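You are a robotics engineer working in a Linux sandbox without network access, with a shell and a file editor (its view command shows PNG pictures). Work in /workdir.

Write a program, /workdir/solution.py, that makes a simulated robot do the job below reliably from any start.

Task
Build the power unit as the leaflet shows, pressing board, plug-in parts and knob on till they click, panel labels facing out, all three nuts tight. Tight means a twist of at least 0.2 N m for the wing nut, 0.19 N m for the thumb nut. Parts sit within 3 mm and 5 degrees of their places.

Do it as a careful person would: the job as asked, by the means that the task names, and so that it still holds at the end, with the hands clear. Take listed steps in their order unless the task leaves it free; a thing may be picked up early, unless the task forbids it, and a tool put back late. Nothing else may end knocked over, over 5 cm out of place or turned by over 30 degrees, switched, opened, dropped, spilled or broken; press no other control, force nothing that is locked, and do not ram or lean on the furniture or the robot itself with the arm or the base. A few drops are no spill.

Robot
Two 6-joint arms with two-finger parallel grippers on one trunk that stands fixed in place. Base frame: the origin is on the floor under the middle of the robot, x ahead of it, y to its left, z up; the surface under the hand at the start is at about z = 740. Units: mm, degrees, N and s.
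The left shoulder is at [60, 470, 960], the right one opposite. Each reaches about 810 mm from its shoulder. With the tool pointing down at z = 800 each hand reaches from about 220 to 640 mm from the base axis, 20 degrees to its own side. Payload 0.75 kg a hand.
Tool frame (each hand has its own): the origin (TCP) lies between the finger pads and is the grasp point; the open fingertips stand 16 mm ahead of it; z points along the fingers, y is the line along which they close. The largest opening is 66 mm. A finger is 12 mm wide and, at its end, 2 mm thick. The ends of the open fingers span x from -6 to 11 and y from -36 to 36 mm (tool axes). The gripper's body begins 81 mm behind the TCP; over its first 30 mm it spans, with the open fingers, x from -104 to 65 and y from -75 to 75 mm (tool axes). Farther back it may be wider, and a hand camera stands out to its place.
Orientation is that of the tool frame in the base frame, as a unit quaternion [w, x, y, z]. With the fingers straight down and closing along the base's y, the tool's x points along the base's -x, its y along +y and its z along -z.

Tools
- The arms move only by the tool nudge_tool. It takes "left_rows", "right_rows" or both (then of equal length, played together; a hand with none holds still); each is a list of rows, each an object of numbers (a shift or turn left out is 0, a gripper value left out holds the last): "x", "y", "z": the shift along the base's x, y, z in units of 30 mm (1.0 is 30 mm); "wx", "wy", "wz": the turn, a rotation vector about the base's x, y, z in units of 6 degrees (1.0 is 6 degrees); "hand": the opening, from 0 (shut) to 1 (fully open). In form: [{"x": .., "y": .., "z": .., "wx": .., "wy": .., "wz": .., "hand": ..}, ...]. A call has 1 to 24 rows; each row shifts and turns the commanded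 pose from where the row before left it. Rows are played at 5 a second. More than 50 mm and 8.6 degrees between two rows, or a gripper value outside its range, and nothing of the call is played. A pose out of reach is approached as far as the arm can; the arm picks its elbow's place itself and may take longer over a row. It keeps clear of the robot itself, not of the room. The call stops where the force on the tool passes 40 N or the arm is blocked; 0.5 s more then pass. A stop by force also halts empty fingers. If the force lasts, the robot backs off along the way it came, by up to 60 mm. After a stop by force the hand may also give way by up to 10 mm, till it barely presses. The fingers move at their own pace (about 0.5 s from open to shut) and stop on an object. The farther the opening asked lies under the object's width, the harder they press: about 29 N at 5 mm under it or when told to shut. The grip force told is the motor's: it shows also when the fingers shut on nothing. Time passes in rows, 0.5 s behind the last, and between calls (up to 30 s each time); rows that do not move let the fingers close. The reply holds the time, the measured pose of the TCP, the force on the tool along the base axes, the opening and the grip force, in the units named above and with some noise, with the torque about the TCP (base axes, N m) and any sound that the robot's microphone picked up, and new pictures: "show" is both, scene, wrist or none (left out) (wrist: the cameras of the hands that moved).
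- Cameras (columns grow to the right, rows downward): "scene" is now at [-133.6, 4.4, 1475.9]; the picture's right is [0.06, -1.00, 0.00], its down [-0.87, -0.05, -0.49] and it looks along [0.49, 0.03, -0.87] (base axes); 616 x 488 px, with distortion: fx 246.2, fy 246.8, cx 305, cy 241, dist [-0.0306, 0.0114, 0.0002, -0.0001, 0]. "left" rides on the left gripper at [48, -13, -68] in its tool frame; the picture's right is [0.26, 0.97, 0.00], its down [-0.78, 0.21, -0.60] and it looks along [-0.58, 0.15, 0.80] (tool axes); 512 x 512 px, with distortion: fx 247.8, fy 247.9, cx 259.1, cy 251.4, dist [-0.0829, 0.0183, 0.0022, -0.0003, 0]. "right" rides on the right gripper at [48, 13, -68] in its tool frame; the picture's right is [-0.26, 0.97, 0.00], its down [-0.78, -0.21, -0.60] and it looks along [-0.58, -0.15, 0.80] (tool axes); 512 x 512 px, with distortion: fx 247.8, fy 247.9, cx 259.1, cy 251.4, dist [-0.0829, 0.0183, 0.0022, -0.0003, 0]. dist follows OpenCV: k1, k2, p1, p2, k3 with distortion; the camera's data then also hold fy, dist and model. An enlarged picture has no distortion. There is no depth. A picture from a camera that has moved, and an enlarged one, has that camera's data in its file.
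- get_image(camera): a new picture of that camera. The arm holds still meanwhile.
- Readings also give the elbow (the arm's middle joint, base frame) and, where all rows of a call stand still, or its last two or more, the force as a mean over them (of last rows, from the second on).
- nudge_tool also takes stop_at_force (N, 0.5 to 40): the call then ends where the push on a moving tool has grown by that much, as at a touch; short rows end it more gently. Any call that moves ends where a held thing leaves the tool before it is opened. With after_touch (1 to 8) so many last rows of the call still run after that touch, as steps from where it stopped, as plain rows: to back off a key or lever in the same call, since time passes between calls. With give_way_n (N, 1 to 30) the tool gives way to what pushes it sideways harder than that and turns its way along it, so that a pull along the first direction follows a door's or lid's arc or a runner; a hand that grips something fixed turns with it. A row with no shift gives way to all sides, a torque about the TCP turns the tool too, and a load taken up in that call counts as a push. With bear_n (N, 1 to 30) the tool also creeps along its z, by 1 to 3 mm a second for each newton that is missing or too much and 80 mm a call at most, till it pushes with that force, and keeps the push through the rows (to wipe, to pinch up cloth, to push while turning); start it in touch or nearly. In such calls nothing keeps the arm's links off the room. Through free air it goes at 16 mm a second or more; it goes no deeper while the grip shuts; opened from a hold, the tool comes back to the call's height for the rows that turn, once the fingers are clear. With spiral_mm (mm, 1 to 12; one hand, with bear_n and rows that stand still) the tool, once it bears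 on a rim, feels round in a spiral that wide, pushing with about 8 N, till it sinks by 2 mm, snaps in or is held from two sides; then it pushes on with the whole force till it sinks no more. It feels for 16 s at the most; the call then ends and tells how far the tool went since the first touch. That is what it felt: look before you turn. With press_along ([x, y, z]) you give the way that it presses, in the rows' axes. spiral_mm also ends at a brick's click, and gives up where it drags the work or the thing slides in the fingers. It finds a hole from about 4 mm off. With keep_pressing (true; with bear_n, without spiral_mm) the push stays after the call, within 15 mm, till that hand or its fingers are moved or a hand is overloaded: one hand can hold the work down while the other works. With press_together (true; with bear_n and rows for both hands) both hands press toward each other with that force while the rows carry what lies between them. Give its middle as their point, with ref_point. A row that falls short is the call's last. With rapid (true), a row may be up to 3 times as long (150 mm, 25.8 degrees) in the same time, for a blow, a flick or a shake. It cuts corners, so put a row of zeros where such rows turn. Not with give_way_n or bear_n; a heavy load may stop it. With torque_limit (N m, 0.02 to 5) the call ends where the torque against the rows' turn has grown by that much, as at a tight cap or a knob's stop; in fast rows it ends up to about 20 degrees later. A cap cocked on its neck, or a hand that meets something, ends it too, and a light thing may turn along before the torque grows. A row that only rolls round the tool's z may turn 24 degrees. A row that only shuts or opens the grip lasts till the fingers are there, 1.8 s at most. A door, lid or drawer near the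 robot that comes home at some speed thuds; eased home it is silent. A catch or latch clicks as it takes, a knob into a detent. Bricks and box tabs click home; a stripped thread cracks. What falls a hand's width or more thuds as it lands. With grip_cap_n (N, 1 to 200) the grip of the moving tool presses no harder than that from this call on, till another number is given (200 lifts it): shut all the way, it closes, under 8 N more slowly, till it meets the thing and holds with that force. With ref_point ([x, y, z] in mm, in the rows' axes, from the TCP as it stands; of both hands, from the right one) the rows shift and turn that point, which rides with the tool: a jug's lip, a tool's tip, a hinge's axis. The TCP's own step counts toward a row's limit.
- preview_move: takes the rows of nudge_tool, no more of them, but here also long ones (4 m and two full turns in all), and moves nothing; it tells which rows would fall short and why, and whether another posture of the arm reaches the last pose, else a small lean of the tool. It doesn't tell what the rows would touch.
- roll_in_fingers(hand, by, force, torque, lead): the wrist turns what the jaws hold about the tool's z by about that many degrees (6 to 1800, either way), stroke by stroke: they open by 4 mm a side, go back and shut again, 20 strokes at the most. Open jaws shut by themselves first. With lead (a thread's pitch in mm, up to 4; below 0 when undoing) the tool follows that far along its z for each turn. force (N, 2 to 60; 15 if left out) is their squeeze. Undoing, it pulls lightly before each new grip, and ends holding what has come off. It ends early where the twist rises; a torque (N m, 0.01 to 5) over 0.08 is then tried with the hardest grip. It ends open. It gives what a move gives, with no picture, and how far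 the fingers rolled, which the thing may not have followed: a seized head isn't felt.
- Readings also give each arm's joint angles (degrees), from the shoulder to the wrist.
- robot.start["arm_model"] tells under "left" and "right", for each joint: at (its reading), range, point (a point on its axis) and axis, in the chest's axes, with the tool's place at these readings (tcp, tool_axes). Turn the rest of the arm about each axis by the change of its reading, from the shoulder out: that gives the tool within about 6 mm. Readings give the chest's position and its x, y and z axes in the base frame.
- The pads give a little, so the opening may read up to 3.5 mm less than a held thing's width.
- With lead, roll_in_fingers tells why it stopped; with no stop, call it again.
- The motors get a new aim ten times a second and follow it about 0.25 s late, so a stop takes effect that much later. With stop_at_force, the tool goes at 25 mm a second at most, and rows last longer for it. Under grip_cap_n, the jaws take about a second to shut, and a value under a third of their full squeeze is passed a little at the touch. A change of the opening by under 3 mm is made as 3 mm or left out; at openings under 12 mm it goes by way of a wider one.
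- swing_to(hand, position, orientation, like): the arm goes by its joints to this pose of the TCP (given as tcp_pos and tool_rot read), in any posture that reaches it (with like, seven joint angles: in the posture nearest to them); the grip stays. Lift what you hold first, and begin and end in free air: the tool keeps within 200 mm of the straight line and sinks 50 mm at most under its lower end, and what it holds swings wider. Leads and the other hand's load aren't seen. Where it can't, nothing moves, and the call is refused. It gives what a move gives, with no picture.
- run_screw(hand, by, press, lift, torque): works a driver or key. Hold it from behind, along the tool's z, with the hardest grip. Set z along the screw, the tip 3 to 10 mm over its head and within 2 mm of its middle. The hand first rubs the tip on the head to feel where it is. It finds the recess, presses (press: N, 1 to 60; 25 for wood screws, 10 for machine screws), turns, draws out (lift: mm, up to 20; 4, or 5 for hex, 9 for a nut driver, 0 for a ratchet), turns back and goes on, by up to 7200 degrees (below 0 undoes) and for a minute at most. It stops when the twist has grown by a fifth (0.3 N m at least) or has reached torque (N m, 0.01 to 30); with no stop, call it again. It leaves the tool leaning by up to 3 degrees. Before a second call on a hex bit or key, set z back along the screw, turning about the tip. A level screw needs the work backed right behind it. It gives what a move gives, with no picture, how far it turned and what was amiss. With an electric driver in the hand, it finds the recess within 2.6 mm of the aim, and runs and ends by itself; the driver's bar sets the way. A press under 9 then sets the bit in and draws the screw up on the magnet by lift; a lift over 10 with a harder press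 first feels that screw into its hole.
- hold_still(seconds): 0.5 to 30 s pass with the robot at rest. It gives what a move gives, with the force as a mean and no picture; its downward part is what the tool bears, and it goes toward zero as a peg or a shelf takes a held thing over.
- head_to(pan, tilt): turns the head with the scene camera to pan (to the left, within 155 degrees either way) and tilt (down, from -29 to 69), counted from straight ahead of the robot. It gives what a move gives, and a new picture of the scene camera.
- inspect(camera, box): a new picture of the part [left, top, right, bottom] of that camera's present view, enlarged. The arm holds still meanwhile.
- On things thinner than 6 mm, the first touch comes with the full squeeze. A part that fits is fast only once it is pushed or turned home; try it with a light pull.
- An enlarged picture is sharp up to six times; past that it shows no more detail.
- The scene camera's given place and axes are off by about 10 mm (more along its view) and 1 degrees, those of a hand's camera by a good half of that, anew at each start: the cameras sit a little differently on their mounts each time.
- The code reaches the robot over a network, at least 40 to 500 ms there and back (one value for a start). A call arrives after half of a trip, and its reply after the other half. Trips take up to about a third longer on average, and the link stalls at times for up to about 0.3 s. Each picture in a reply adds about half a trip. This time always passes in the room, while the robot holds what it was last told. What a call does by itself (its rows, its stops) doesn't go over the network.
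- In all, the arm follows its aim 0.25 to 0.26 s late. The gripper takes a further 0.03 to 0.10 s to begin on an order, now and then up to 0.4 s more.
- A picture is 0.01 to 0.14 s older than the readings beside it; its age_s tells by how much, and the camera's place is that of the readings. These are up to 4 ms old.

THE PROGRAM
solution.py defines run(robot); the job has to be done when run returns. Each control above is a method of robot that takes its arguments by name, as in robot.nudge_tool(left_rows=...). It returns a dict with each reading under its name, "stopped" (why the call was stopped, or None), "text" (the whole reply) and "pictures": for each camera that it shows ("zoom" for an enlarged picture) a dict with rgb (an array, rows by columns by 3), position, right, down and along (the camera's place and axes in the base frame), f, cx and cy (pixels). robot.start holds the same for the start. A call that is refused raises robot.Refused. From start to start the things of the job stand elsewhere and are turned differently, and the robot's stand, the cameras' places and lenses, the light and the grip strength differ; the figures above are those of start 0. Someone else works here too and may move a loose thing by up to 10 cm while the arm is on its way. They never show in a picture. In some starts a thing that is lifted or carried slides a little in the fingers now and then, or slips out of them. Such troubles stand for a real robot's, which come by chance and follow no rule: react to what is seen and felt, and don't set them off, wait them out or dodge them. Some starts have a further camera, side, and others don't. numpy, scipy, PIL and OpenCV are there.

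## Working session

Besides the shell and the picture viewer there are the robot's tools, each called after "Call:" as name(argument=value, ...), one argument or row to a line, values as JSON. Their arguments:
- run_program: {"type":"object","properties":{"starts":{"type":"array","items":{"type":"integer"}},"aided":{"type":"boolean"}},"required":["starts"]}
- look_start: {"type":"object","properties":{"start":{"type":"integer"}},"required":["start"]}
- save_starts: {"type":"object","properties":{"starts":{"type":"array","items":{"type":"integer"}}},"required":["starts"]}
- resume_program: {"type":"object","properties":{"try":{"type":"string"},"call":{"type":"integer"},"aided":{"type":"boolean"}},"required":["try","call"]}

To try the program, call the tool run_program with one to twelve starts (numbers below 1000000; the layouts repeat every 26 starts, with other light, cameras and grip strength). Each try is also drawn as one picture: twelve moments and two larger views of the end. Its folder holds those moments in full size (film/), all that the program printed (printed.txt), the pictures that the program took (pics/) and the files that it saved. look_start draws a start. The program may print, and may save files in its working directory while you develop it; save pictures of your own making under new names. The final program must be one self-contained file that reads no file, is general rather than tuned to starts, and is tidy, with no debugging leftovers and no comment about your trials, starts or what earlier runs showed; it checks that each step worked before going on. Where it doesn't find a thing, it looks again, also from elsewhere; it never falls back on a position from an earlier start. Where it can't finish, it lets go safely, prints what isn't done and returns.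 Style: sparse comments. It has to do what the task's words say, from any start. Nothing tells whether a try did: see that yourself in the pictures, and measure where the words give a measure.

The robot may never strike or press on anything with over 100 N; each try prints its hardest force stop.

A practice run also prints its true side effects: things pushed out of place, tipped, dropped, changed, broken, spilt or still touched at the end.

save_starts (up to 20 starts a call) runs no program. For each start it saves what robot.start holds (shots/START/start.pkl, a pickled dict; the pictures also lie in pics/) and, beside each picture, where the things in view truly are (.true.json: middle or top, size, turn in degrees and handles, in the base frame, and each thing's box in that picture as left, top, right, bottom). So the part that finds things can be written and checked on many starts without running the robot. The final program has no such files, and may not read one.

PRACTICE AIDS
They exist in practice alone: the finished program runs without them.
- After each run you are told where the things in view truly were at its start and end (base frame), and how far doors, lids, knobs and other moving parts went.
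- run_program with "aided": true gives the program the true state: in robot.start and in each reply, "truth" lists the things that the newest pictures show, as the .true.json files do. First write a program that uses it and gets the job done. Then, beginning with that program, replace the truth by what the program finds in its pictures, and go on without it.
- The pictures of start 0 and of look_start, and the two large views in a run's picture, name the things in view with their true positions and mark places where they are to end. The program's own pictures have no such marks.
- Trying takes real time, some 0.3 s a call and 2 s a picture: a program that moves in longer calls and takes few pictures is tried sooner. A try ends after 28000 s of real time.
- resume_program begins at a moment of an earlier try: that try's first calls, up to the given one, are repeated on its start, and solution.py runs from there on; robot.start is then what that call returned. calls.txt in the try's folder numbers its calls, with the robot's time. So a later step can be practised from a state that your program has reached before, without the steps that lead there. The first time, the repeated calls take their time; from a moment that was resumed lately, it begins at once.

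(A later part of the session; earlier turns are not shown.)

Call:
run_program(
  starts=[401,407,414,415,416,417,418,419,420,421,422,423],
)

```text
start 401: the program ran to its end; ended at 2830 s after 1709 calls; force stops 0; side effects: none; picture: runs/060_start401/film.png
truly, at the start (base frame, mm): unit chassis middle [531.0, 207.0, 781.0], turned -89.0 degrees; white transformer seat middle [318.0, 391.0, 747.0], turned -90.0 degrees; ring transformer middle [373.0, 263.0, 755.0], turned -85.0 degrees; clamp disc middle [366.0, 153.0, 744.0], turned -71.0 degrees; case fan middle [574.0, -235.0, 765.0], turned -1.0 degrees; white front panel middle [540.0, 555.0, 775.0], turned -90.0 degrees; black rear panel middle [580.0, 555.0, 775.0], turned -90.0 degrees; unit lid middle [356.0, 594.0, 753.0], turned -90.0 degrees; main board middle [434.0, -177.0, 752.0], turned -177.0 degrees; blue capacitor middle [300.0, -140.0, 752.0], turned 76.0 degrees; blue capacitor middle [642.0, -227.0, 752.0], turned -90.0 degrees; yellow choke middle [426.0, 10.0, 751.0], turned 152.0 degrees; red relay middle [310.0, -64.0, 751.0], turned 73.0 degrees; black heat sink middle [612.0, -122.0, 756.0], turned -93.0 degrees; white fuse middle [326.0, 25.0, 755.0], turned -90.0 degrees; white fuse middle [362.0, 25.0, 755.0], turned -90.0 degrees
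truly, at the end (base frame, mm): unit chassis middle [476.0, 273.0, 781.0], turned -83.0 degrees; unit lid middle [491.0, 275.0, 821.0], turned -83.0 degrees; main board middle [495.0, 235.0, 764.0], turned -84.0 degrees; thumb nut middle [506.0, 150.0, 817.0], turned 174.0 degrees; orange knob middle [452.0, 199.0, 822.0], turned -124.0 degrees

start 407: the program ran to its end; ended at 3077 s after 1985 calls; force stops 0; side effects: none; picture: runs/060_start407/film.png
truly, at the start (base frame, mm): unit chassis middle [483.0, 121.0, 781.0], turned -91.0 degrees; white transformer seat middle [319.0, 250.0, 747.0], turned -90.0 degrees; ring transformer middle [446.0, -119.0, 755.0], turned 24.0 degrees; clamp disc middle [297.0, 13.0, 744.0], turned 174.0 degrees; case fan middle [498.0, -370.0, 765.0], turned -140.0 degrees; white front panel middle [540.0, 405.0, 775.0], turned -90.0 degrees; black rear panel middle [580.0, 405.0, 775.0], turned -90.0 degrees; unit lid middle [413.0, 511.0, 753.0], turned -89.0 degrees; main board middle [582.0, -124.0, 752.0], turned -106.0 degrees; blue capacitor middle [641.0, 27.0, 752.0], turned -98.0 degrees; blue capacitor middle [370.0, -435.0, 752.0], turned -67.0 degrees; yellow choke middle [410.0, -316.0, 751.0], turned -124.0 degrees; red relay middle [284.0, -180.0, 751.0], turned 84.0 degrees; black heat sink middle [361.0, -241.0, 756.0], turned -152.0 degrees; white fuse middle [326.0, -125.0, 755.0], turned -90.0 degrees; white fuse middle [362.0, -125.0, 755.0], turned -90.0 degrees
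truly, at the end (base frame, mm): unit chassis middle [396.0, 171.0, 781.0], turned -113.0 degrees; white transformer seat middle [473.0, 225.0, 753.0], turned -129.0 degrees; case fan middle [405.0, 255.0, 771.0], turned -113.0 degrees; white front panel middle [341.0, 196.0, 777.0], turned -113.0 degrees; black rear panel middle [477.0, 135.0, 777.0], turned -113.0 degrees; unit lid middle [408.0, 166.0, 821.0], turned -113.0 degrees; main board middle [393.0, 129.0, 764.0], turned -113.0 degrees; black heat sink middle [416.0, 82.0, 770.0], turned -113.0 degrees; thumb nut middle [459.0, 281.0, 817.0], turned -112.0 degrees; thumb nut middle [359.0, 50.0, 817.0], turned 115.0 degrees; orange knob middle [337.0, 121.0, 822.0], turned 40.0 degrees; green terminal plug middle [291.0, 140.0, 758.0], turned -113.0 degrees

start 414: the program ran to its end; ended at 2413 s after 1862 calls; force stops 0; side effects: none; picture: runs/060_start414/film.png
truly, at the start (base frame, mm): unit chassis middle [481.0, 72.0, 781.0], turned 8.0 degrees; white transformer seat middle [386.0, 234.0, 747.0], turned -90.0 degrees; ring transformer middle [276.0, 81.0, 755.0], turned -19.0 degrees; clamp disc middle [474.0, 233.0, 744.0], turned -111.0 degrees; case fan middle [406.0, -215.0, 765.0], turned 96.0 degrees; white front panel middle [490.0, 405.0, 775.0], turned -90.0 degrees; black rear panel middle [530.0, 405.0, 775.0], turned -90.0 degrees; unit lid middle [323.0, 425.0, 753.0], turned -79.0 degrees; main board middle [515.0, -133.0, 752.0], turned -92.0 degrees; blue capacitor middle [538.0, -389.0, 752.0], turned -106.0 degrees; blue capacitor middle [283.0, -368.0, 752.0], turned 91.0 degrees; yellow choke middle [443.0, -398.0, 751.0], turned 74.0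 degrees; red relay middle [365.0, -280.0, 751.0], turned 96.0 degrees; black heat sink middle [577.0, -270.0, 756.0], turned -39.0 degrees; white fuse middle [276.0, -125.0, 755.0], turned -90.0 degrees; white fuse middle [312.0, -125.0, 755.0], turned -90.0 degrees
truly, at the end (base frame, mm): unit chassis middle [382.0, 90.0, 781.0], turned 3.0 degrees; white transformer seat middle [300.0, 134.0, 753.0], turned -73.0 degrees; ring transformer middle [300.0, 133.0, 764.0], turned 32.0 degrees; clamp disc middle [300.0, 134.0, 783.0], turned -84.0 degrees; case fan middle [304.0, 60.0, 771.0], turned 2.0 degrees; white front panel middle [384.0, 29.0, 777.0], turned 3.0 degrees; black rear panel middle [530.0, 405.0, 775.0], turned -90.0 degrees; unit lid middle [323.0, 425.0, 753.0], turned -79.0 degrees; main board middle [421.0, 106.0, 764.0], turned 3.0 degrees; blue capacitor middle [369.0, 143.0, 776.0], turned 3.0 degrees; blue capacitor middle [371.0, 105.0, 776.0], turned 4.0 degrees; yellow choke middle [376.0, 65.0, 765.0], turned 3.0 degrees; red relay middle [418.0, 64.0, 770.0], turned 4.0 degrees; black heat sink middle [453.0, 148.0, 770.0], turned -176.0 degrees; white fuse middle [466.0, 68.0, 766.0], turned -177.0 degrees; white fuse middle [464.0, 100.0, 766.0], turned 3.0 degrees
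Stopped, because the front panel does not sit right. Not done: front panel, rear panel, lid, knob, thumb nut, thumb nut

start 415: the program ran to its end; ended at 2404 s after 1778 calls; force stops 0; side effects: none; picture: runs/060_start415/film.png
truly, at the start (base frame, mm): unit chassis middle [520.0, 168.0, 781.0], turned -178.0 degrees; white transformer seat middle [332.0, 250.0, 747.0], turned -91.0 degrees; ring transformer middle [348.0, 336.0, 755.0], turned 7.0 degrees; clamp disc middle [291.0, 174.0, 744.0], turned 110.0 degrees; case fan middle [468.0, 8.0, 765.0], turned -16.0 degrees; white front panel middle [540.0, 455.0, 775.0], turned -90.0 degrees; black rear panel middle [580.0, 455.0, 775.0], turned -90.0 degrees; unit lid middle [380.0, 540.0, 753.0], turned 113.0 degrees; main board middle [593.0, -91.0, 752.0], turned -97.0 degrees; blue capacitor middle [256.0, -40.0, 752.0], turned 171.0 degrees; blue capacitor middle [458.0, -124.0, 761.0], turned -65.0 degrees; yellow choke middle [472.0, -300.0, 751.0], turned -26.0 degrees; red relay middle [364.0, -196.0, 751.0], turned -177.0 degrees; black heat sink middle [430.0, -223.0, 756.0], turned 130.0 degrees; white fuse middle [326.0, -75.0, 755.0], turned -90.0 degrees; white fuse middle [362.0, -75.0, 755.0], turned -90.0 degrees
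truly, at the end (base frame, mm): unit chassis middle [432.0, 219.0, 781.0], turned 164.0 degrees; black rear panel middle [408.0, 133.0, 777.0], turned 164.0 degrees; unit lid middle [428.0, 204.0, 821.0], turned 164.0 degrees; thumb nut middle [307.0, 240.0, 817.0], turned 125.0 degrees; thumb nut middle [549.0, 171.0, 817.0], turned -106.0 degrees; orange knob middle [374.0, 270.0, 822.0], turned -63.0 degrees

start 416: the program ran to its end; ended at 2217 s after 1735 calls; force stops 0; side effects: none; picture: runs/060_start416/film.png
truly, at the start (base frame, mm): unit chassis middle [486.0, 263.0, 781.0], turned -96.0 degrees; white transformer seat middle [269.0, 414.0, 747.0], turned -168.0 degrees; ring transformer middle [315.0, 256.0, 755.0], turned -89.0 degrees; clamp disc middle [353.0, -60.0, 744.0], turned 168.0 degrees; case fan middle [296.0, -135.0, 765.0], turned -46.0 degrees; white front panel middle [490.0, 555.0, 775.0], turned -90.0 degrees; black rear panel middle [530.0, 555.0, 775.0], turned -90.0 degrees; unit lid middle [346.0, 636.0, 753.0], turned -79.0 degrees; main board middle [530.0, 7.0, 752.0], turned -87.0 degrees; blue capacitor middle [426.0, 49.0, 752.0], turned 85.0 degrees; blue capacitor middle [465.0, -240.0, 752.0], turned 132.0 degrees; yellow choke middle [353.0, -271.0, 751.0], turned 86.0 degrees; red relay middle [572.0, -174.0, 751.0], turned 159.0 degrees; black heat sink middle [398.0, -164.0, 756.0], turned 60.0 degrees; white fuse middle [276.0, 25.0, 755.0], turned -90.0 degrees; white fuse middle [312.0, 25.0, 755.0], turned -90.0 degrees
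truly, at the end (base frame, mm): unit chassis middle [485.0, 264.0, 781.0], turned -96.0 degrees; ring transformer middle [542.0, 338.0, 764.0], turned -126.0 degrees; case fan middle [468.0, 346.0, 771.0], turned -96.0 degrees; white front panel middle [425.0, 269.0, 777.0], turned -96.0 degrees; black rear panel middle [574.0, 254.0, 777.0], turned -96.0 degrees; unit lid middle [499.0, 262.0, 821.0], turned -96.0 degrees; main board middle [495.0, 223.0, 764.0], turned -96.0 degrees; black heat sink middle [532.0, 185.0, 770.0], turned -95.0 degrees; thumb nut middle [486.0, 137.0, 817.0], turned 12.0 degrees; thumb nut middle [512.0, 388.0, 817.0], turned 41.0 degrees; orange knob middle [444.0, 198.0, 822.0], turned 175.0 degrees; green terminal plug middle [394.0, 203.0, 758.0], turned -96.0 degrees

start 417: the program ran to its end; ended at 2614 s after 1977 calls; force stops 1, the hardest at 40 N; side effects: none; picture: runs/060_start417/film.png
truly, at the start (base frame, mm): unit chassis middle [435.0, 113.0, 781.0], turned -93.0 degrees; white transformer seat middle [272.0, 227.0, 747.0], turned 21.0 degrees; ring transformer middle [590.0, 285.0, 755.0], turned 114.0 degrees; clamp disc middle [261.0, -9.0, 744.0], turned 97.0 degrees; case fan middle [512.0, -414.0, 765.0], turned -19.0 degrees; white front panel middle [490.0, 405.0, 775.0], turned -90.0 degrees; black rear panel middle [530.0, 405.0, 775.0], turned -90.0 degrees; unit lid middle [333.0, 426.0, 753.0], turned -91.0 degrees; main board middle [528.0, -149.0, 752.0], turned 31.0 degrees; blue capacitor middle [590.0, 140.0, 752.0], turned 117.0 degrees; blue capacitor middle [257.0, 132.0, 752.0], turned 141.0 degrees; yellow choke middle [239.0, -233.0, 751.0], turned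 -81.0 degrees; red relay middle [336.0, -290.0, 751.0], turned -131.0 degrees; black heat sink middle [271.0, -359.0, 756.0], turned -137.0 degrees; white fuse middle [276.0, -125.0, 755.0], turned -90.0 degrees; white fuse middle [312.0, -125.0, 755.0], turned -90.0 degrees
truly, at the end (base frame, mm): unit chassis middle [364.0, 68.0, 781.0], turned -73.0 degrees; ring transformer middle [388.0, 157.0, 764.0], turned 87.0 degrees; white front panel middle [306.0, 51.0, 777.0], turned -73.0 degrees; black rear panel middle [449.0, 95.0, 777.0], turned -73.0 degrees; unit lid middle [377.0, 71.0, 821.0], turned -73.0 degrees; main board middle [389.0, 33.0, 764.0], turned -73.0 degrees; blue capacitor middle [377.0, 82.0, 776.0], turned -73.0 degrees; black heat sink middle [438.0, 13.0, 770.0], turned -73.0 degrees; thumb nut middle [415.0, -49.0, 817.0], turned -62.0 degrees; thumb nut middle [341.0, 192.0, 817.0], turned 63.0 degrees; orange knob middle [352.0, -10.0, 822.0], turned -1.0 degrees; green terminal plug middle [305.0, -24.0, 758.0], turned -73.0 degrees

start 418: the program ran to its end; ended at 2556 s after 1812 calls; force stops 0; side effects: none; picture: runs/060_start418/film.png
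truly, at the start (base frame, mm): unit chassis middle [519.0, 204.0, 781.0], turned -92.0 degrees; white transformer seat middle [363.0, 311.0, 747.0], turned -173.0 degrees; ring transformer middle [310.0, 222.0, 755.0], turned 27.0 degrees; clamp disc middle [355.0, 69.0, 744.0], turned -96.0 degrees; case fan middle [671.0, -180.0, 765.0], turned -2.0 degrees; white front panel middle [490.0, 505.0, 775.0], turned -90.0 degrees; black rear panel middle [530.0, 505.0, 775.0], turned -90.0 degrees; unit lid middle [336.0, 560.0, 753.0], turned -63.0 degrees; main board middle [505.0, -42.0, 752.0], turned -70.0 degrees; blue capacitor middle [372.0, -19.0, 752.0], turned -168.0 degrees; blue capacitor middle [498.0, -286.0, 752.0], turned 63.0 degrees; yellow choke middle [297.0, -180.0, 751.0], turned 153.0 degrees; red relay middle [628.0, -88.0, 751.0], turned -40.0 degrees; black heat sink middle [420.0, -207.0, 756.0], turned -49.0 degrees; white fuse middle [276.0, -25.0, 755.0], turned -90.0 degrees; white fuse middle [312.0, -25.0, 755.0], turned -90.0 degrees
truly, at the end (base frame, mm): unit chassis middle [426.0, 221.0, 781.0], turned -51.0 degrees; white front panel middle [380.0, 182.0, 777.0], turned -51.0 degrees; unit lid middle [436.0, 230.0, 821.0], turned -50.0 degrees; thumb nut middle [517.0, 133.0, 817.0], turned -107.0 degrees; thumb nut middle [357.0, 328.0, 817.0], turned -63.0 degrees; orange knob middle [444.0, 146.0, 822.0], turned 54.0 degrees; green terminal plug middle [406.0, 114.0, 758.0], turned -51.0 degrees

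start 419: the program ran to its end; ended at 2432 s after 1943 calls; force stops 0; side effects: none; picture: runs/060_start419/film.png
truly, at the start (base frame, mm): unit chassis middle [448.0, 90.0, 781.0], turned -91.0 degrees; white transformer seat middle [299.0, 203.0, 747.0], turned -74.0 degrees; ring transformer middle [263.0, 105.0, 755.0], turned 6.0 degrees; clamp disc middle [288.0, 17.0, 744.0], turned 101.0 degrees; case fan middle [634.0, -119.0, 765.0], turned 110.0 degrees; white front panel middle [490.0, 405.0, 775.0], turned -90.0 degrees; black rear panel middle [530.0, 405.0, 775.0], turned -90.0 degrees; unit lid middle [346.0, 428.0, 753.0], turned 74.0 degrees; main board middle [515.0, -145.0, 752.0], turned -90.0 degrees; blue capacitor middle [412.0, -129.0, 752.0], turned 130.0 degrees; blue capacitor middle [653.0, -293.0, 752.0], turned -66.0 degrees; yellow choke middle [358.0, -324.0, 751.0], turned -69.0 degrees; red relay middle [498.0, -388.0, 751.0], turned -78.0 degrees; black heat sink middle [502.0, -320.0, 756.0], turned -93.0 degrees; white fuse middle [276.0, -125.0, 755.0], turned -90.0 degrees; white fuse middle [312.0, -125.0, 755.0], turned -90.0 degrees
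truly, at the end (base frame, mm): unit chassis middle [359.0, 121.0, 781.0], turned -93.0 degrees; white transformer seat middle [411.0, 198.0, 753.0], turned -89.0 degrees; ring transformer middle [411.0, 197.0, 764.0], turned -35.0 degrees; white front panel middle [299.0, 125.0, 777.0], turned -93.0 degrees; black rear panel middle [448.0, 115.0, 777.0], turned -93.0 degrees; unit lid middle [373.0, 121.0, 821.0], turned -93.0 degrees; main board middle [371.0, 80.0, 764.0], turned -93.0 degrees; black heat sink middle [409.0, 44.0, 770.0], turned -93.0 degrees; thumb nut middle [366.0, -6.0, 817.0], turned 92.0 degrees; thumb nut middle [380.0, 246.0, 817.0], turned -164.0 degrees; orange knob middle [321.0, 54.0, 822.0], turned 69.0 degrees; green terminal plug middle [271.0, 56.0, 758.0], turned -93.0 degrees

start 420: the program ran to its end; ended at 2817 s after 1818 calls; force stops 0; side effects: none; picture: runs/060_start420/film.png
truly, at the start (base frame, mm): unit chassis middle [448.0, 115.0, 781.0], turned -85.0 degrees; white transformer seat middle [255.0, 197.0, 747.0], turned -101.0 degrees; ring transformer middle [250.0, 119.0, 755.0], turned -170.0 degrees; clamp disc middle [254.0, 32.0, 744.0], turned -88.0 degrees; case fan middle [635.0, -223.0, 765.0], turned -84.0 degrees; white front panel middle [490.0, 405.0, 775.0], turned -90.0 degrees; black rear panel middle [530.0, 405.0, 775.0], turned -90.0 degrees; unit lid middle [345.0, 416.0, 753.0], turned -86.0 degrees; main board middle [510.0, -132.0, 752.0], turned -93.0 degrees; blue capacitor middle [622.0, -13.0, 752.0], turned 37.0 degrees; blue capacitor middle [614.0, -154.0, 752.0], turned -103.0 degrees; yellow choke middle [536.0, -284.0, 751.0], turned 26.0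 degrees; red relay middle [406.0, -305.0, 751.0], turned -7.0 degrees; black heat sink middle [275.0, -249.0, 756.0], turned 76.0 degrees; white fuse middle [276.0, -125.0, 755.0], turned -90.0 degrees; white fuse middle [312.0, -125.0, 755.0], turned -90.0 degrees
truly, at the end (base frame, mm): unit chassis middle [364.0, 125.0, 781.0], turned -102.0 degrees; white front panel middle [305.0, 139.0, 777.0], turned -102.0 degrees; unit lid middle [378.0, 122.0, 821.0], turned -103.0 degrees; thumb nut middle [350.0, -1.0, 817.0], turned -100.0 degrees; thumb nut middle [405.0, 245.0, 817.0], turned 79.0 degrees; orange knob middle [316.0, 65.0, 822.0], turned -114.0 degrees; green terminal plug middle [267.0, 75.0, 758.0], turned -103.0 degrees

start 421: the program ran to its end; ended at 3264 s after 2041 calls; force stops 0; side effects: none; picture: runs/060_start421/film.png
truly, at the start (base frame, mm): unit chassis middle [592.0, 146.0, 781.0], turned 99.0 degrees; white transformer seat middle [365.0, 280.0, 747.0], turned -98.0 degrees; ring transformer middle [417.0, 108.0, 755.0], turned -58.0 degrees; clamp disc middle [508.0, -133.0, 744.0], turned 85.0 degrees; case fan middle [383.0, -162.0, 765.0], turned -42.0 degrees; white front panel middle [590.0, 455.0, 775.0], turned -90.0 degrees; black rear panel middle [630.0, 455.0, 775.0], turned -90.0 degrees; unit lid middle [440.0, 475.0, 753.0], turned 88.0 degrees; main board middle [631.0, -112.0, 752.0], turned -83.0 degrees; blue capacitor middle [390.0, -280.0, 752.0], turned 151.0 degrees; blue capacitor middle [437.0, -334.0, 752.0], turned -165.0 degrees; yellow choke middle [473.0, -41.0, 751.0], turned -140.0 degrees; red relay middle [362.0, 28.0, 751.0], turned -75.0 degrees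; black heat sink middle [691.0, -235.0, 756.0], turned -164.0 degrees; white fuse middle [376.0, -75.0, 755.0], turned -90.0 degrees; white fuse middle [412.0, -75.0, 755.0], turned -90.0 degrees
truly, at the end (base frame, mm): unit chassis middle [452.0, 234.0, 781.0], turned 99.0 degrees; black rear panel middle [364.0, 219.0, 777.0], turned 99.0 degrees; unit lid middle [437.0, 232.0, 821.0], turned 99.0 degrees; thumb nut middle [417.0, 356.0, 817.0], turned 134.0 degrees; thumb nut middle [458.0, 108.0, 817.0], turned -155.0 degrees; orange knob middle [473.0, 308.0, 822.0], turned 11.0 degrees

start 422: the program ran to its end; ended at 2854 s after 2113 calls; force stops 0; side effects: none; picture: runs/060_start422/film.png
truly, at the start (base frame, mm): unit chassis middle [430.0, 217.0, 781.0], turned -87.0 degrees; white transformer seat middle [262.0, 315.0, 747.0], turned -96.0 degrees; ring transformer middle [260.0, 193.0, 755.0], turned -24.0 degrees; clamp disc middle [251.0, 54.0, 744.0], turned 158.0 degrees; case fan middle [474.0, -262.0, 765.0], turned -120.0 degrees; white front panel middle [490.0, 505.0, 775.0], turned -90.0 degrees; black rear panel middle [530.0, 505.0, 775.0], turned -90.0 degrees; unit lid middle [324.0, 518.0, 753.0], turned 78.0 degrees; main board middle [667.0, -115.0, 752.0], turned -125.0 degrees; blue capacitor middle [584.0, 140.0, 752.0], turned -42.0 degrees; blue capacitor middle [232.0, -268.0, 752.0], turned 34.0 degrees; yellow choke middle [465.0, -47.0, 751.0], turned -101.0 degrees; red relay middle [554.0, -301.0, 751.0], turned 89.0 degrees; black heat sink middle [602.0, 61.0, 756.0], turned 83.0 degrees; white fuse middle [276.0, -25.0, 755.0], turned -90.0 degrees; white fuse middle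 [312.0, -25.0, 755.0], turned -90.0 degrees
truly, at the end (base frame, mm): unit chassis middle [429.0, 218.0, 781.0], turned -88.0 degrees; white transformer seat middle [473.0, 299.0, 753.0], turned -80.0 degrees; ring transformer middle [473.0, 299.0, 764.0], turned -65.0 degrees; clamp disc middle [473.0, 299.0, 783.0], turned -102.0 degrees; case fan middle [400.0, 297.0, 771.0], turned -88.0 degrees; white front panel middle [368.0, 216.0, 777.0], turned -88.0 degrees; black rear panel middle [518.0, 223.0, 777.0], turned -88.0 degrees; unit lid middle [442.0, 218.0, 821.0], turned -87.0 degrees; main board middle [444.0, 179.0, 764.0], turned -88.0 degrees; blue capacitor middle [444.0, 229.0, 776.0], turned -87.0 degrees; blue capacitor middle [482.0, 230.0, 776.0], turned -87.0 degrees; yellow choke middle [404.0, 225.0, 765.0], turned -88.0 degrees; red relay middle [402.0, 183.0, 770.0], turned -87.0 degrees; black heat sink middle [486.0, 146.0, 770.0], turned 92.0 degrees; white fuse middle [406.0, 134.0, 766.0], turned -88.0 degrees; white fuse middle [438.0, 136.0, 766.0], turned 92.0 degrees

start 423: the program ran to its end; ended at 2571 s after 1762 calls; force stops 0; side effects: none; picture: runs/060_start423/film.png
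truly, at the start (base frame, mm): unit chassis middle [438.0, 223.0, 781.0], turned -87.0 degrees; white transformer seat middle [249.0, 164.0, 747.0], turned -131.0 degrees; ring transformer middle [593.0, 172.0, 755.0], turned -14.0 degrees; clamp disc middle [375.0, -117.0, 744.0], turned -115.0 degrees; case fan middle [601.0, -194.0, 765.0], turned 45.0 degrees; white front panel middle [490.0, 505.0, 775.0], turned -90.0 degrees; black rear panel middle [530.0, 505.0, 775.0], turned -90.0 degrees; unit lid middle [332.0, 577.0, 753.0], turned -88.0 degrees; main board middle [552.0, -21.0, 752.0], turned 95.0 degrees; blue capacitor middle [259.0, 96.0, 752.0], turned -2.0 degrees; blue capacitor middle [273.0, 240.0, 752.0], turned 16.0 degrees; yellow choke middle [373.0, 12.0, 751.0], turned 78.0 degrees; red relay middle [285.0, -115.0, 751.0], turned 20.0 degrees; black heat sink middle [404.0, -294.0, 756.0], turned 12.0 degrees; white fuse middle [276.0, -25.0, 755.0], turned -90.0 degrees; white fuse middle [312.0, -25.0, 755.0], turned -90.0 degrees
truly, at the end (base frame, mm): unit chassis middle [436.0, 225.0, 781.0], turned -87.0 degrees; white transformer seat middle [479.0, 307.0, 753.0], turned -24.0 degrees; ring transformer middle [480.0, 307.0, 764.0], turned 154.0 degrees; clamp disc middle [480.0, 307.0, 783.0], turned -60.0 degrees; case fan middle [406.0, 303.0, 771.0], turned -87.0 degrees; white front panel middle [375.0, 222.0, 777.0], turned -87.0 degrees; black rear panel middle [525.0, 230.0, 777.0], turned -87.0 degrees; unit lid middle [449.0, 226.0, 821.0], turned -87.0 degrees; main board middle [452.0, 185.0, 764.0], turned -87.0 degrees; blue capacitor middle [489.0, 238.0, 776.0], turned -87.0 degrees; blue capacitor middle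 [451.0, 236.0, 776.0], turned -87.0 degrees; yellow choke middle [411.0, 231.0, 765.0], turned -87.0 degrees; red relay middle [410.0, 189.0, 770.0], turned -86.0 degrees; black heat sink middle [494.0, 154.0, 770.0], turned -87.0 degrees; white fuse middle [414.0, 140.0, 766.0], turned -87.0 degrees; white fuse middle [446.0, 142.0, 766.0], turned -87.0 degrees
```

View /workdir/runs/060_start414/film.png

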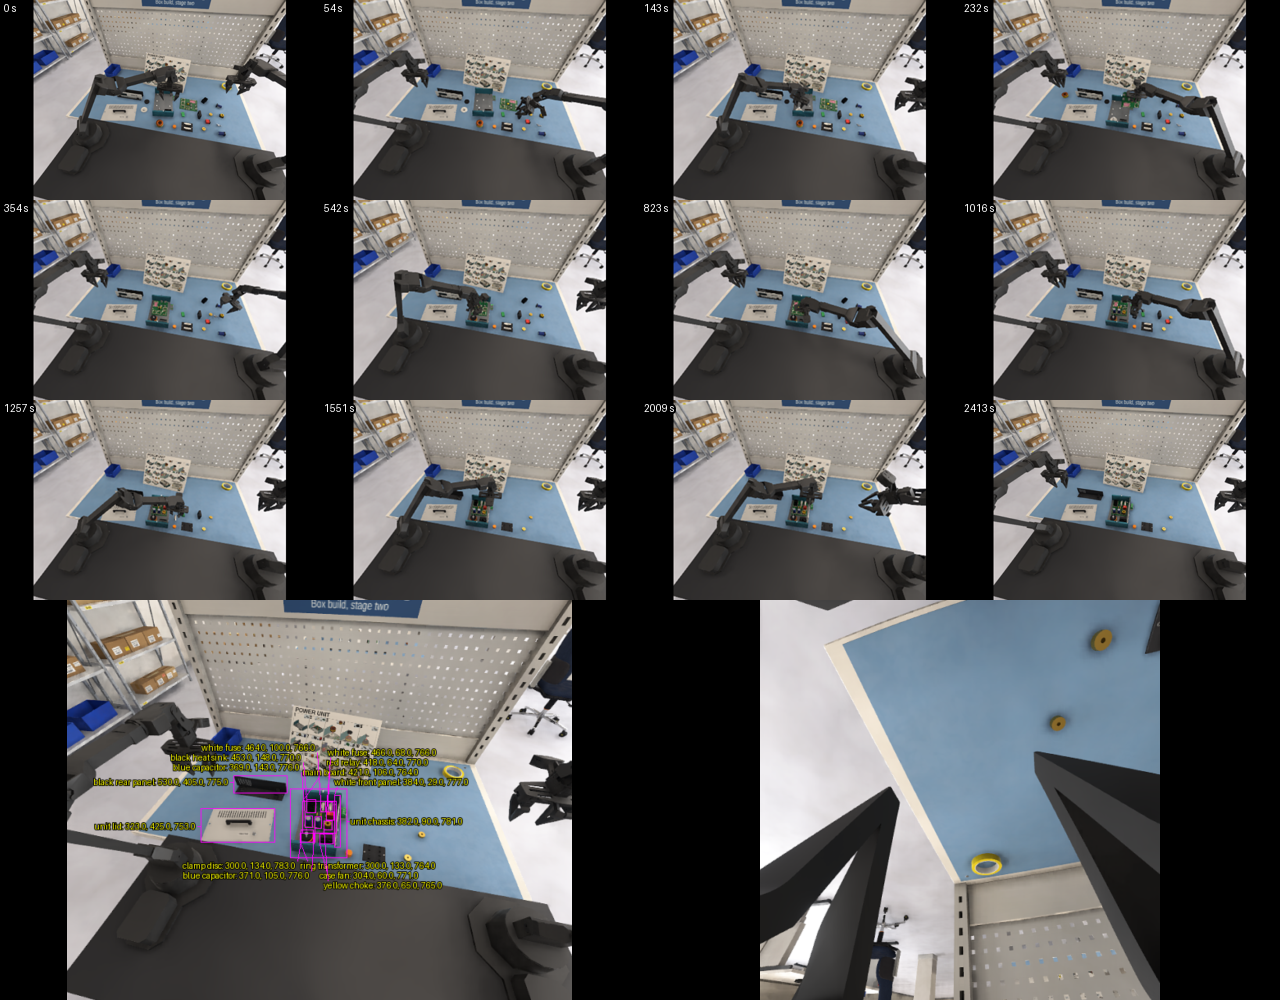

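```bash
cd /workdir; ls runs/060_start414 runs/060_start414/pics | tail -30; grep -n -v "nudge_tool" runs/060_start414/calls.txt | tail -150 | cut -c1-110 | head -90; cat dev/harness.py; cat dev/go.sh
```

```text
937_left.json
937_left.png
943_zoom.json
943_zoom.png
945_zoom.json
945_zoom.png
950_left.json
950_left.png
951_zoom.json
951_zoom.png
954_zoom.json
954_zoom.png
961_zoom.json
961_zoom.png
963_zoom.json
963_zoom.png
977_zoom.json
977_zoom.png
984_zoom.json
984_zoom.png
987_zoom.json
987_zoom.png
988_left.json
988_left.png
991_zoom.json
991_zoom.png
992_left.json
992_left.png
999_zoom.json
999_zoom.png
948:948 1223.7 s inspect
951:951 1230.7 s inspect
958:958 1237.3 s inspect
960:960 1240.9 s inspect
971:971 1257.3 s inspect
978:978 1263.9 s inspect
980:980 1266.2 s inspect
981:981 1266.4 s get_image
984:984 1268.8 s inspect
985:985 1268.9 s get_image
992:992 1275.3 s inspect
997:997 1281.2 s get_image
998:998 1281.3 s inspect
1001:1001 1288.0 s inspect
1003:1003 1291.6 s inspect
1010:1010 1298.6 s inspect
1012:1012 1300.9 s inspect
1025:1025 1315.9 s inspect
1032:1032 1323.0 s inspect
1034:1034 1326.9 s inspect
1045:1045 1343.8 s inspect
1052:1052 1350.5 s inspect
1054:1054 1355.4 s inspect
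1055:1055 1355.8 s get_image
1058:1058 1358.3 s inspect
1059:1059 1358.5 s get_image
1074:1074 1374.5 s inspect
1079:1079 1380.4 s get_image
1080:1080 1380.5 s inspect
1083:1083 1387.0 s inspect
1085:1085 1392.9 s inspect
1092:1092 1399.3 s inspect
1094:1094 1402.9 s inspect
1095:1095 1403.3 s get_image
1098:1098 1405.6 s inspect
1099:1099 1405.8 s get_image
1114:1114 1421.3 s get_image
1115:1115 1421.5 s inspect
1118:1118 1427.2 s inspect
1120:1120 1430.4 s inspect
1131:1131 1448.5 s inspect
1133:1133 1452.5 s get_image
1134:1134 1452.7 s get_image
1137:1137 1455.6 s get_image
1155:1155 1476.6 s get_image
1156:1156 1476.7 s inspect
1159:1159 1481.3 s inspect
1171:1171 1503.2 s inspect
1173:1173 1507.1 s get_image
1174:1174 1507.3 s get_image
1178:1178 1511.1 s get_image
1201:1201 1538.3 s get_image
1202:1202 1538.4 s inspect
1205:1205 1542.9 s inspect
1217:1217 1564.5 s inspect
1219:1219 1568.4 s get_image
1220:1220 1568.6 s get_image
1224:1224 1572.3 s get_image
1250:1250 1602.8 s get_image
1251:1251 1603.0 s inspect
1254:1254 1607.5 s inspect
1266:1266 1629.3 s inspect
1268:1268 1633.2 s get_image
1269:1269 1633.3 s get_image
1273:1273 1637.1 s get_image
1300:1300 1668.5 s get_image
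1301:1301 1668.6 s inspect
1304:1304 1673.1 s inspect
1316:1316 1694.8 s inspect
1318:1318 1698.8 s get_image
1319:1319 1698.9 s get_image
1323:1323 1702.7 s get_image
1350:1350 1734.3 s get_image
1351:1351 1734.5 s inspect
1354:1354 1739.2 s inspect
1366:1366 1760.8 s inspect
1368:1368 1764.7 s get_image
1369:1369 1764.9 s get_image
1372:1372 1768.0 s get_image
1399:1399 1799.2 s get_image
1400:1400 1799.3 s inspect
1403:1403 1804.0 s inspect
1415:1415 1825.9 s inspect
1417:1417 1830.1 s get_image
1418:1418 1830.2 s get_image
1422:1422 1834.0 s get_image
1450:1450 1865.9 s get_image
1451:1451 1866.1 s inspect
1454:1454 1870.6 s inspect
1466:1466 1892.3 s inspect
# dev harness: logging + overlays. exec'd by solution.py
exec(open('/workdir/dev/env.py').read())
import traceback,re
LOG=open('log.txt','w',buffering=1);NOW=[0,0];os.makedirs('v',exist_ok=True)
def fmt(a):
    if isinstance(a,(float,np.floating)): return '%.2f'%a
    if isinstance(a,np.ndarray): return '['+' '.join('%.1f'%x for x in a.ravel())+']'
    return str(a)
def log(*a): print('%d %.0f'%tuple(NOW),*map(fmt,a),file=LOG)
TRUTH=open('truth.pkl','wb')
class Spy:
    def __init__(s,r): s.r=r;s.start=r.start;s.Refused=r.Refused;s.truth=None;s.start['pictures']={h:(s.start.get('pictures') or {}).get(h) or r.get_image(camera=h)['pictures'][h] for h in SHOULDERS}
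    def __getattr__(s,n):
        def f(**k):
            x=getattr(s.r,n)(**k);NOW[0]+=1;NOW[1]=x.get('time',NOW[1])
            if x.get('truth') and n=='get_image': pickle.dump((NOW[0],x['truth']),TRUTH);TRUTH.flush()
            t=[l for l in x['text'].split('\n') if l and not re.match(r'(time|stops so far|chest|head pan|(left|right)(_\w+|_joint angles|_mean force| joints allow.*):)',l)]
            if n in('inspect','get_image'): t=[l for l in t if 'heard' in l]
            if t: log('  TEXT',' | '.join(t)[:400])
            return x
        return f
_pic=Arm.picture
def pic(s,box=None):
    v=_pic(s,box);v.n=NOW[0];pickle.dump(packview(v),open(f'v/{v.n}.pkl','wb'));return v
Arm.picture=pic
TR=open('trace.txt','w',buffering=1);_nudge=Arm.nudge
def nudge(s,steps,*a,**k):
    try: _nudge(s,steps,*a,**k)
    finally: print(NOW[0],s.side[0],len(steps),fmt(np.sum(steps,0)[:3]),fmt(apply(s.tool,PAD)),fmt(s.q/DEG),fmt(np.array(s.reply[s.side+'_ft_force'])),s.width,file=TR)
Arm.nudge=nudge
def snap(view,bodies,others,text):
    nm={id(s):n for n,s in SHAPES.items()};pickle.dump(dict(text=text,pose=view.pose,tool=view.tool,name=nm.get(id(bodies[0][0])),T=bodies[0][1],others=[(nm[id(s)],T) for s,T in others]),open(f'v/{view.n}.fit','wb'))
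    cv2.imwrite(f'v/{view.n}.jpg',lab(draw(view,bodies,[*others,*view.hand]),f'{view.n} {text}')[...,::-1])
def note(*a): log(*a)
def dump(H,i):
    W=H.world;pickle.dump(dict(i=i,arms=[(a.kin.mount,a.kin.errors,a.aim,a.balance,a.lens,a.bench_tint) for a in H.arms],leaflet=W.leaflet,free=W.free,
      things=[(t.name,t.local,t.host and W.things.index(t.host),t.votes) for t in W.things]),open(f'state{NOW[0]}.pkl','wb'));log('#### STATE',i,STEPS[i].part if i<len(STEPS) else '')
def checkpoint(J): dump(J.hands,len(STEPS)-len(J.sites))
def restore(H,path):
    d=pickle.load(open(path,'rb'));W=H.world;W.leaflet,W.free=d['leaflet'],d['free'];W.things=[Thing(*t[:2]) for t in d['things']];NOW[0]=int(path.split('state')[-1][:-4])
    for t,(_,_,h,v) in zip(W.things,d['things']): t.host,t.votes=None if h is None else W.things[h],v
    for a,x in zip(H.arms,d['arms']): a.kin.mount,a.kin.errors,a.aim,a.balance,a.lens,a.bench_tint=(*x,np.array([.23,0]))[:6]
    return d['i']
TRIES=5
#!/bin/bash
# go.sh [STATEFILE|-] 'python list of step numbers (i0 = the state's)' [code before]
cat > /workdir/solution.py <<EOT
exec(open('/workdir/dev/harness.py').read())
def run(robot):
  try:
    J=Job(Spy(robot));H=J.hands;W=J.world
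    i0=(W.survey() or 0) if '$1'=='-' else restore(H,'/workdir/runs/$1.pkl')
    $3
    for i in ${2:-range(i0,20)}:
        J.sites=STEPS[i:];dump(H,i);J.build(STEPS[i])
    dump(H,i+1);J.retire();log('ALL DONE')
  except Exception: log(traceback.format_exc())
EOT
```

```bash
cd /workdir && ls runs/060_start414/pics/*.png | sed 's/.*\///' | sort -n | awk -F_ '$1>1135' | tr '\n' ' ' | cut -c1-2500; cat > dev/ps.py <<'E'
import sys,glob,cv2,numpy as np,os
size=int(sys.argv[1]);run=sys.argv[2];a,b=map(int,sys.argv[3].split('-'));cols=int(sys.argv[4]) if len(sys.argv)>4 else 5
fs=sorted(glob.glob(f'/workdir/runs/{run}/pics/*.png'),key=lambda f:int(os.path.basename(f).split('_')[0]))
fs=[f for f in fs if a<=int(os.path.basename(f).split('_')[0])<=b]
ims=[]
for f in fs:
    im=cv2.imread(f);s=size/max(im.shape[:2]);im=cv2.resize(im,None,fx=s,fy=s,interpolation=cv2.INTER_AREA)
    c=np.zeros((size,size,3),np.uint8);c[:im.shape[0],:im.shape[1]]=im[:size,:size];cv2.putText(c,os.path.basename(f)[:-4],(3,14),0,.5,(0,255,255),1);ims.append(c)
while len(ims)%cols: ims.append(np.zeros_like(ims[0]))
cv2.imwrite('/workdir/pics/c1.png',np.vstack([np.hstack(ims[i:i+cols]) for i in range(0,len(ims),cols)]))
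E
python3 dev/ps.py 300 060_start414 1120-1235
```

```text
1138_left.png 1139_zoom.png 1142_zoom.png 1144_zoom.png 1152_zoom.png 1154_zoom.png 1155_right.png 1158_zoom.png 1159_right.png 1174_right.png 1175_zoom.png 1178_zoom.png 1180_zoom.png 1191_zoom.png 1193_left.png 1194_left.png 1197_left.png 1216_left.png 1217_zoom.png 1220_zoom.png 1232_zoom.png 1234_left.png 1235_left.png 1239_left.png 1262_left.png 1263_zoom.png 1266_zoom.png 1279_zoom.png 1281_left.png 1282_left.png 1286_left.png 1312_left.png 1313_zoom.png 1316_zoom.png 1328_zoom.png 1331_left.png 1332_left.png 1336_left.png 1363_left.png 1364_zoom.png 1367_zoom.png 1379_zoom.png 1381_left.png 1382_left.png 1386_left.png 1414_left.png 1415_zoom.png 1418_zoom.png 1430_zoom.png 1432_left.png 1433_left.png 1436_left.png 1463_left.png 1464_zoom.png 1467_zoom.png 1480_zoom.png 1482_left.png 1483_left.png 1487_left.png 1515_left.png 1516_zoom.png 1519_zoom.png 1531_zoom.png 1533_left.png 1534_left.png 1538_left.png 1559_zoom.png 1561_left.png 1564_left.png 1577_zoom.png 1579_left.png 1580_left.png 1588_zoom.png 1590_zoom.png 1609_zoom.png 1611_zoom.png 1622_zoom.png 1624_left.png 1625_left.png 1629_left.png 1657_left.png 1658_zoom.png 1661_zoom.png 1673_zoom.png 1675_left.png 1676_left.png 1680_left.png 1707_left.png 1708_zoom.png 1711_zoom.png 1722_left.png 1725_right.png 1728_left.png 1730_zoom.png 1732_zoom.png 1744_zoom.png 1746_left.png 1747_left.png 1750_left.png 1769_zoom.png 1771_left.png 1772_left.png 1775_left.png 1802_left.png 1803_zoom.png 1806_zoom.png 1818_zoom.png 1820_left.png 1821_left.png 1825_left.png 1849_zoom.png 1851_left.png 1852_left.png 1860_zoom.png 1862_left.png 1882_zoom.png 1884_zoom.png 1895_zoom.png 1897_left.png 1898_left.png 1901_left.png 1929_left.png 1930_zoom.png 
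```

View /workdir/pics/c1.png

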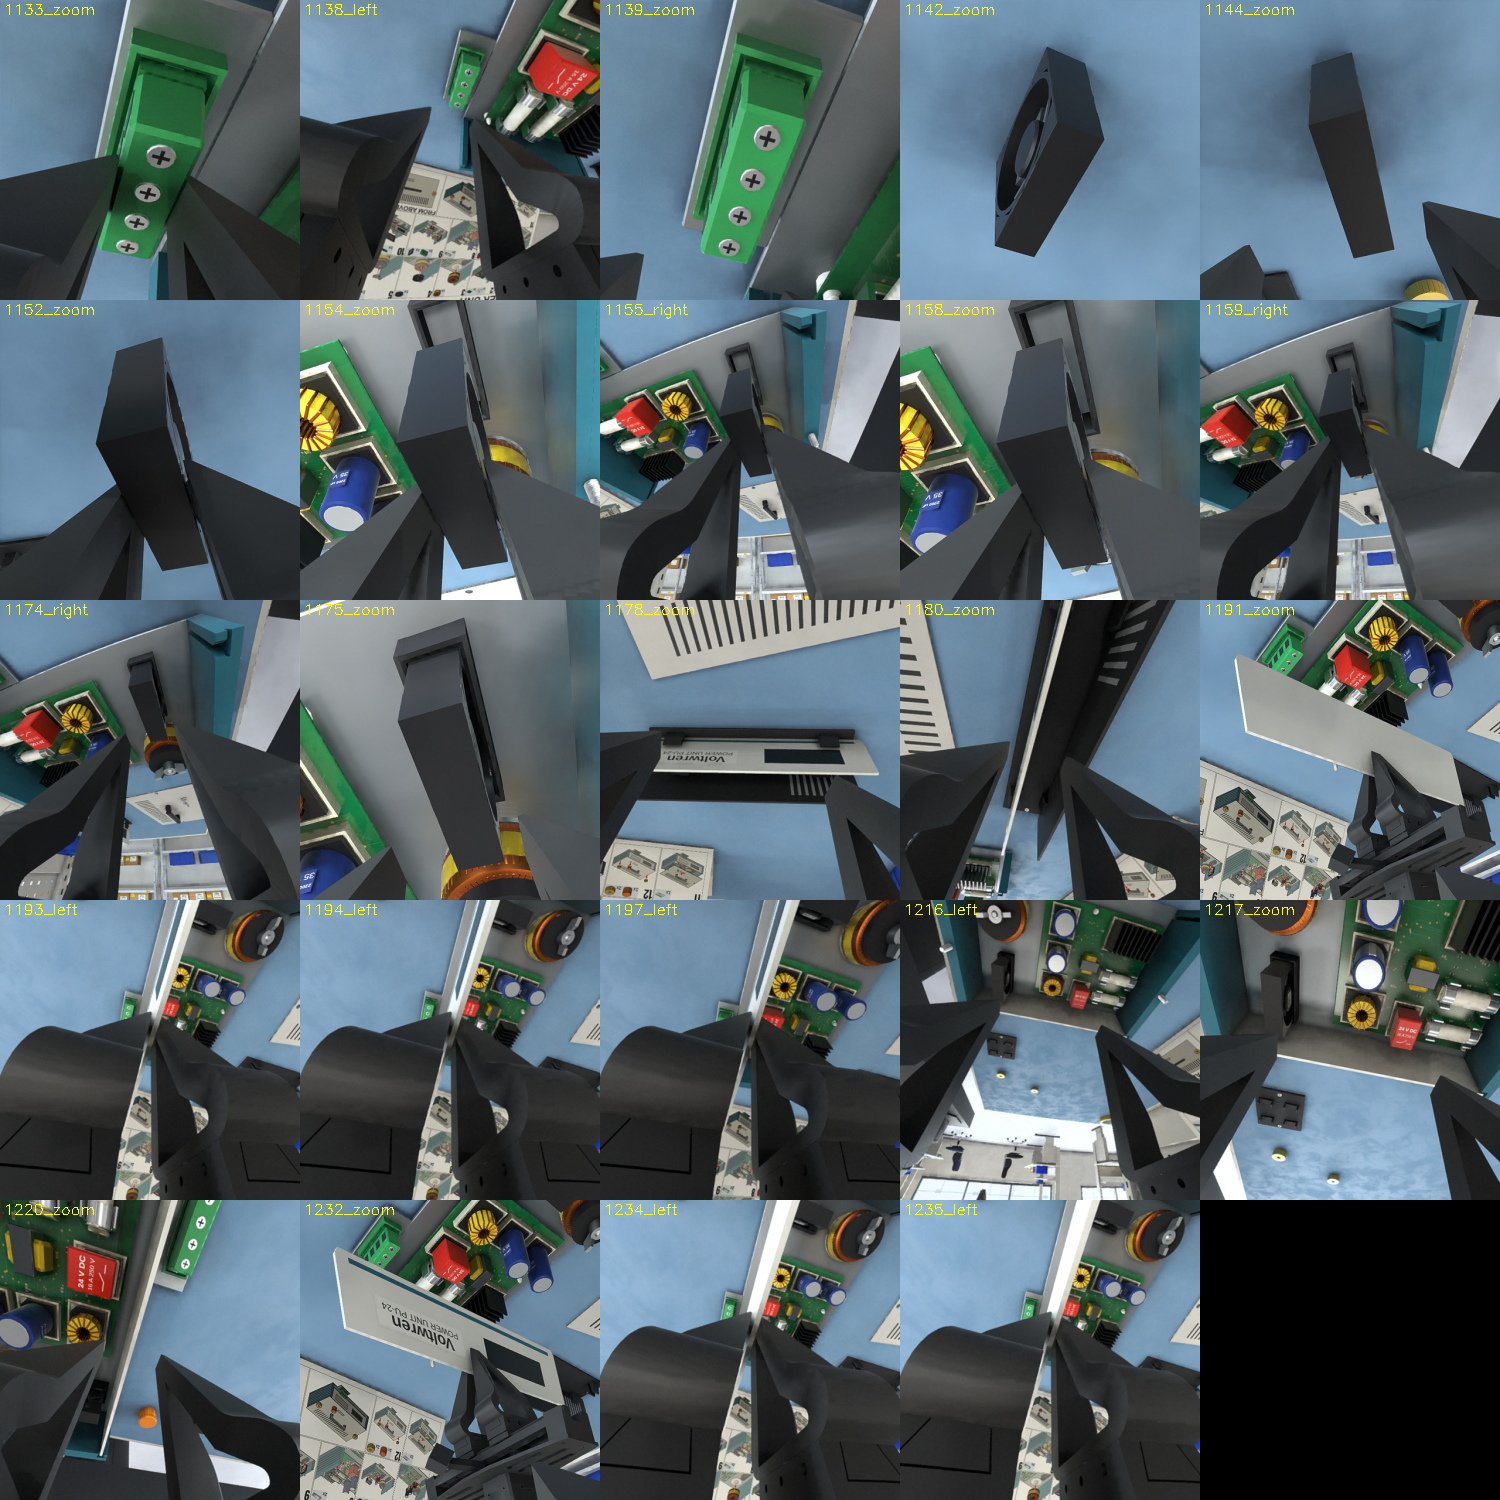

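```bash
cd /workdir && grep -n "def evidence" -A32 src/*.py | cut -d- -f3- | cut -c1-170; grep -n "def agreement" -A22 src/*.py | cut -d- -f3-| cut -c1-170; grep -n "class Thing" -A62 src/i_things.py | cut -d- -f2-; grep -n "panel" src/c_parts.py
```

```text
src/h_find.py:85:def evidence(view, shape, poses, others):
    """For each of several like poses, the area (sq mm) in which colours and edges speak for it alone."""
    pixels = pixels_on(view, shape, poses[0], 9000, 4)
    scale, codes = view.scale(apply(poses[0], shape.middle)), colour_codes(view)[pixels[:, 1], pixels[:, 0]]
    colours = np.array([cast([(shape, T), *others], view.pose[:3, 3], view.rays(pixels))[1] for T in poses])
    telling = (colours != colours[0]).any(0)
    area = LIKENESS[codes[telling], colours[:, telling]].sum(1) * np.ptp(pixels, axis=0).prod() / len(pixels) / scale ** 2
    lines = [Outline(view, shape, T, [*others, *view.hand], 5000) for T in poses]
    places = [line.place(T)[0] for line, T in zip(lines, poses)]
    edges = np.zeros(len(poses))
    for k, (line, T) in enumerate(zip(lines, poses)):
        own = np.max([KDTree(other).query(places[k])[0] for other in places], 0) > max(0.6 * scale, 2.5)
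        error, strength, _ = line.match(T, 4, 1, 3)
        edges[k] = (line.weight * own) @ (strength / (1 + (error / 2.5) ** 4) - 0.4) * 2.5 / scale
    log("evidence", area, edges)  #D
    return area + edges


def grounded(shape, T):
    """The pose in which the shape, turned so, touches z = 0 with its middle over the origin."""
    return shift(-np.r_[apply(T, shape.middle)[:2], apply(T, shape.corners)[:, 2].min()]) @ T


def rests(shape, sides):
    """The poses in which the shape lies on z = 0 with one of these sides up."""
    poses, faces = [], ConvexHull(shape.corners).equations
    for side in sides:
        face = faces[np.argmax((faces[:, :3] @ SIDES[side]) / (faces[:, :3] @ shape.middle + faces[:, 3]))]
        poses.append(np.eye(4) if side == "z" else grounded(shape, turn(Rotation.align_vectors(UP, -face[:3])[0].as_rotvec())))
    return poses


def disk(radius):
src/h_find.py:66:def agreement(views, shape, T, others=()):
    """The share of the shape's pixels that have its colours."""
    good, total = 0.0, 10.0
    for view in views:
        pixels = pixels_on(view, shape, T, 500)
        _, colour, _, who = cast([(shape, T), *others], view.pose[:3, 3], view.rays(pixels))
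        codes = colour_codes(view)[pixels[:, 1], pixels[:, 0]]
        shown = (who == 0) & (codes != HIDDEN)
        good, total = good + LIKENESS[codes[shown], colour[shown]].sum(), total + shown.sum()
    return good / total


def rated(views, shape, f, others):
    """The fit, scored by edges and colours alike, and the worse the deeper it would lie in the bench."""
    sunk = max(BENCH - 4 - apply(f.pose, shape.corners)[:, 2].min(), 0)
    f.score = float(np.sqrt(f.score * agreement(views, shape, f.pose, others)) - 0.03 * sunk)
    return f


def evidence(view, shape, poses, others):
    """For each of several like poses, the area (sq mm) in which colours and edges speak for it alone."""
    pixels = pixels_on(view, shape, poses[0], 9000, 4)
    scale, codes = view.scale(apply(poses[0], shape.middle)), colour_codes(view)[pixels[:, 1], pixels[:, 0]]
160:class Thing:
    """A thing in the room; once built in, it rides on its host."""

    def __init__(self, name, pose):
        self.name, self.kind, self.shape = name, KINDS[name], SHAPES[name]
        self.host, self.local = None, pose
        self.lost, self.fallen, self.misses, self.doubts = False, False, 0, 0
        self.votes = np.zeros(len(self.kind.twins))

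    @property
    def pose(self):
        return self.host.pose @ self.local if self.host else self.local

    @pose.setter
    def pose(self, T):
        if self.host:
            self.host.pose = T @ inv(self.local)
        else:
            self.local = T

    @property
    def middle(self):
        return apply(self.pose, self.shape.middle)

    @property
    def on_bench(self):
        return apply(self.pose, self.shape.corners)[:, 2].min() < BENCH + 4

    @property
    def as_it_lies(self):
        """Its resting pose, in a list, unless that is upright."""
        return [T for T in (rest @ twin for rest, twin in product(self.kind.rests[1:], self.kind.twins))
                if T[2, :3] @ self.pose[2, :3] > 0.9][:1]

    @property
    def overturned(self):
        """Whether it lies so that no mere changes of grip get it upright."""
        return self.pose[2, 2] < (0.9 if "panel" in self.name else 0.3 if self.name in ("seat", "wing nut") else -2)

    @property
    def told(self):
        """Whether it is known which way round it is."""
        return (self.votes[0] - self.votes[1:] >= DECISIVE).all()

    def found(self, pose):
        self.pose, self.votes, self.lost = pose, 0 * self.votes, False
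        self.kind = FallenPanel(self.name) if "panel" in self.name and self.overturned else KINDS[self.name]

    def vote(self, votes):
        votes = self.votes + votes
        self.pose, votes = self.pose @ self.kind.twins[votes.argmax()], np.roll(votes, -votes.argmax())
        self.votes = votes - votes[1:].max()


class Load:
    """A thing in a hand, with its pose in tool axes. Its anchors are the poses that it was taken in and has slid to."""

    def __init__(self, arm, thing, grasp, width):
        self.arm, self.thing, self.grasp, self.width, self.score, self.seen = arm, thing, grasp, width, 0.0, False
        self.source, self.pose = arm.tool, inv(arm.tool) @ thing.pose
        if arm.width < width + 3:
            self.pose = self.squared(self.pose)
        self.anchors = [self.pose]
99:def panel_solids(colour, prints):
129:    "front panel": panel_solids("white", [spot(rect(80, 25.5, -55, 34.7), 1.1, "black"),
131:    "rear panel": panel_solids("black", [prism(rect(60, 30, 60, 30), -1.1, -1, "white", "b"),
139:SHAPES["heat sink"].repeats, SHAPES["lid"].repeats, SHAPES["rear panel"].repeats = (-6.05, 6.05), (-10, 10), (-8, 8)
```

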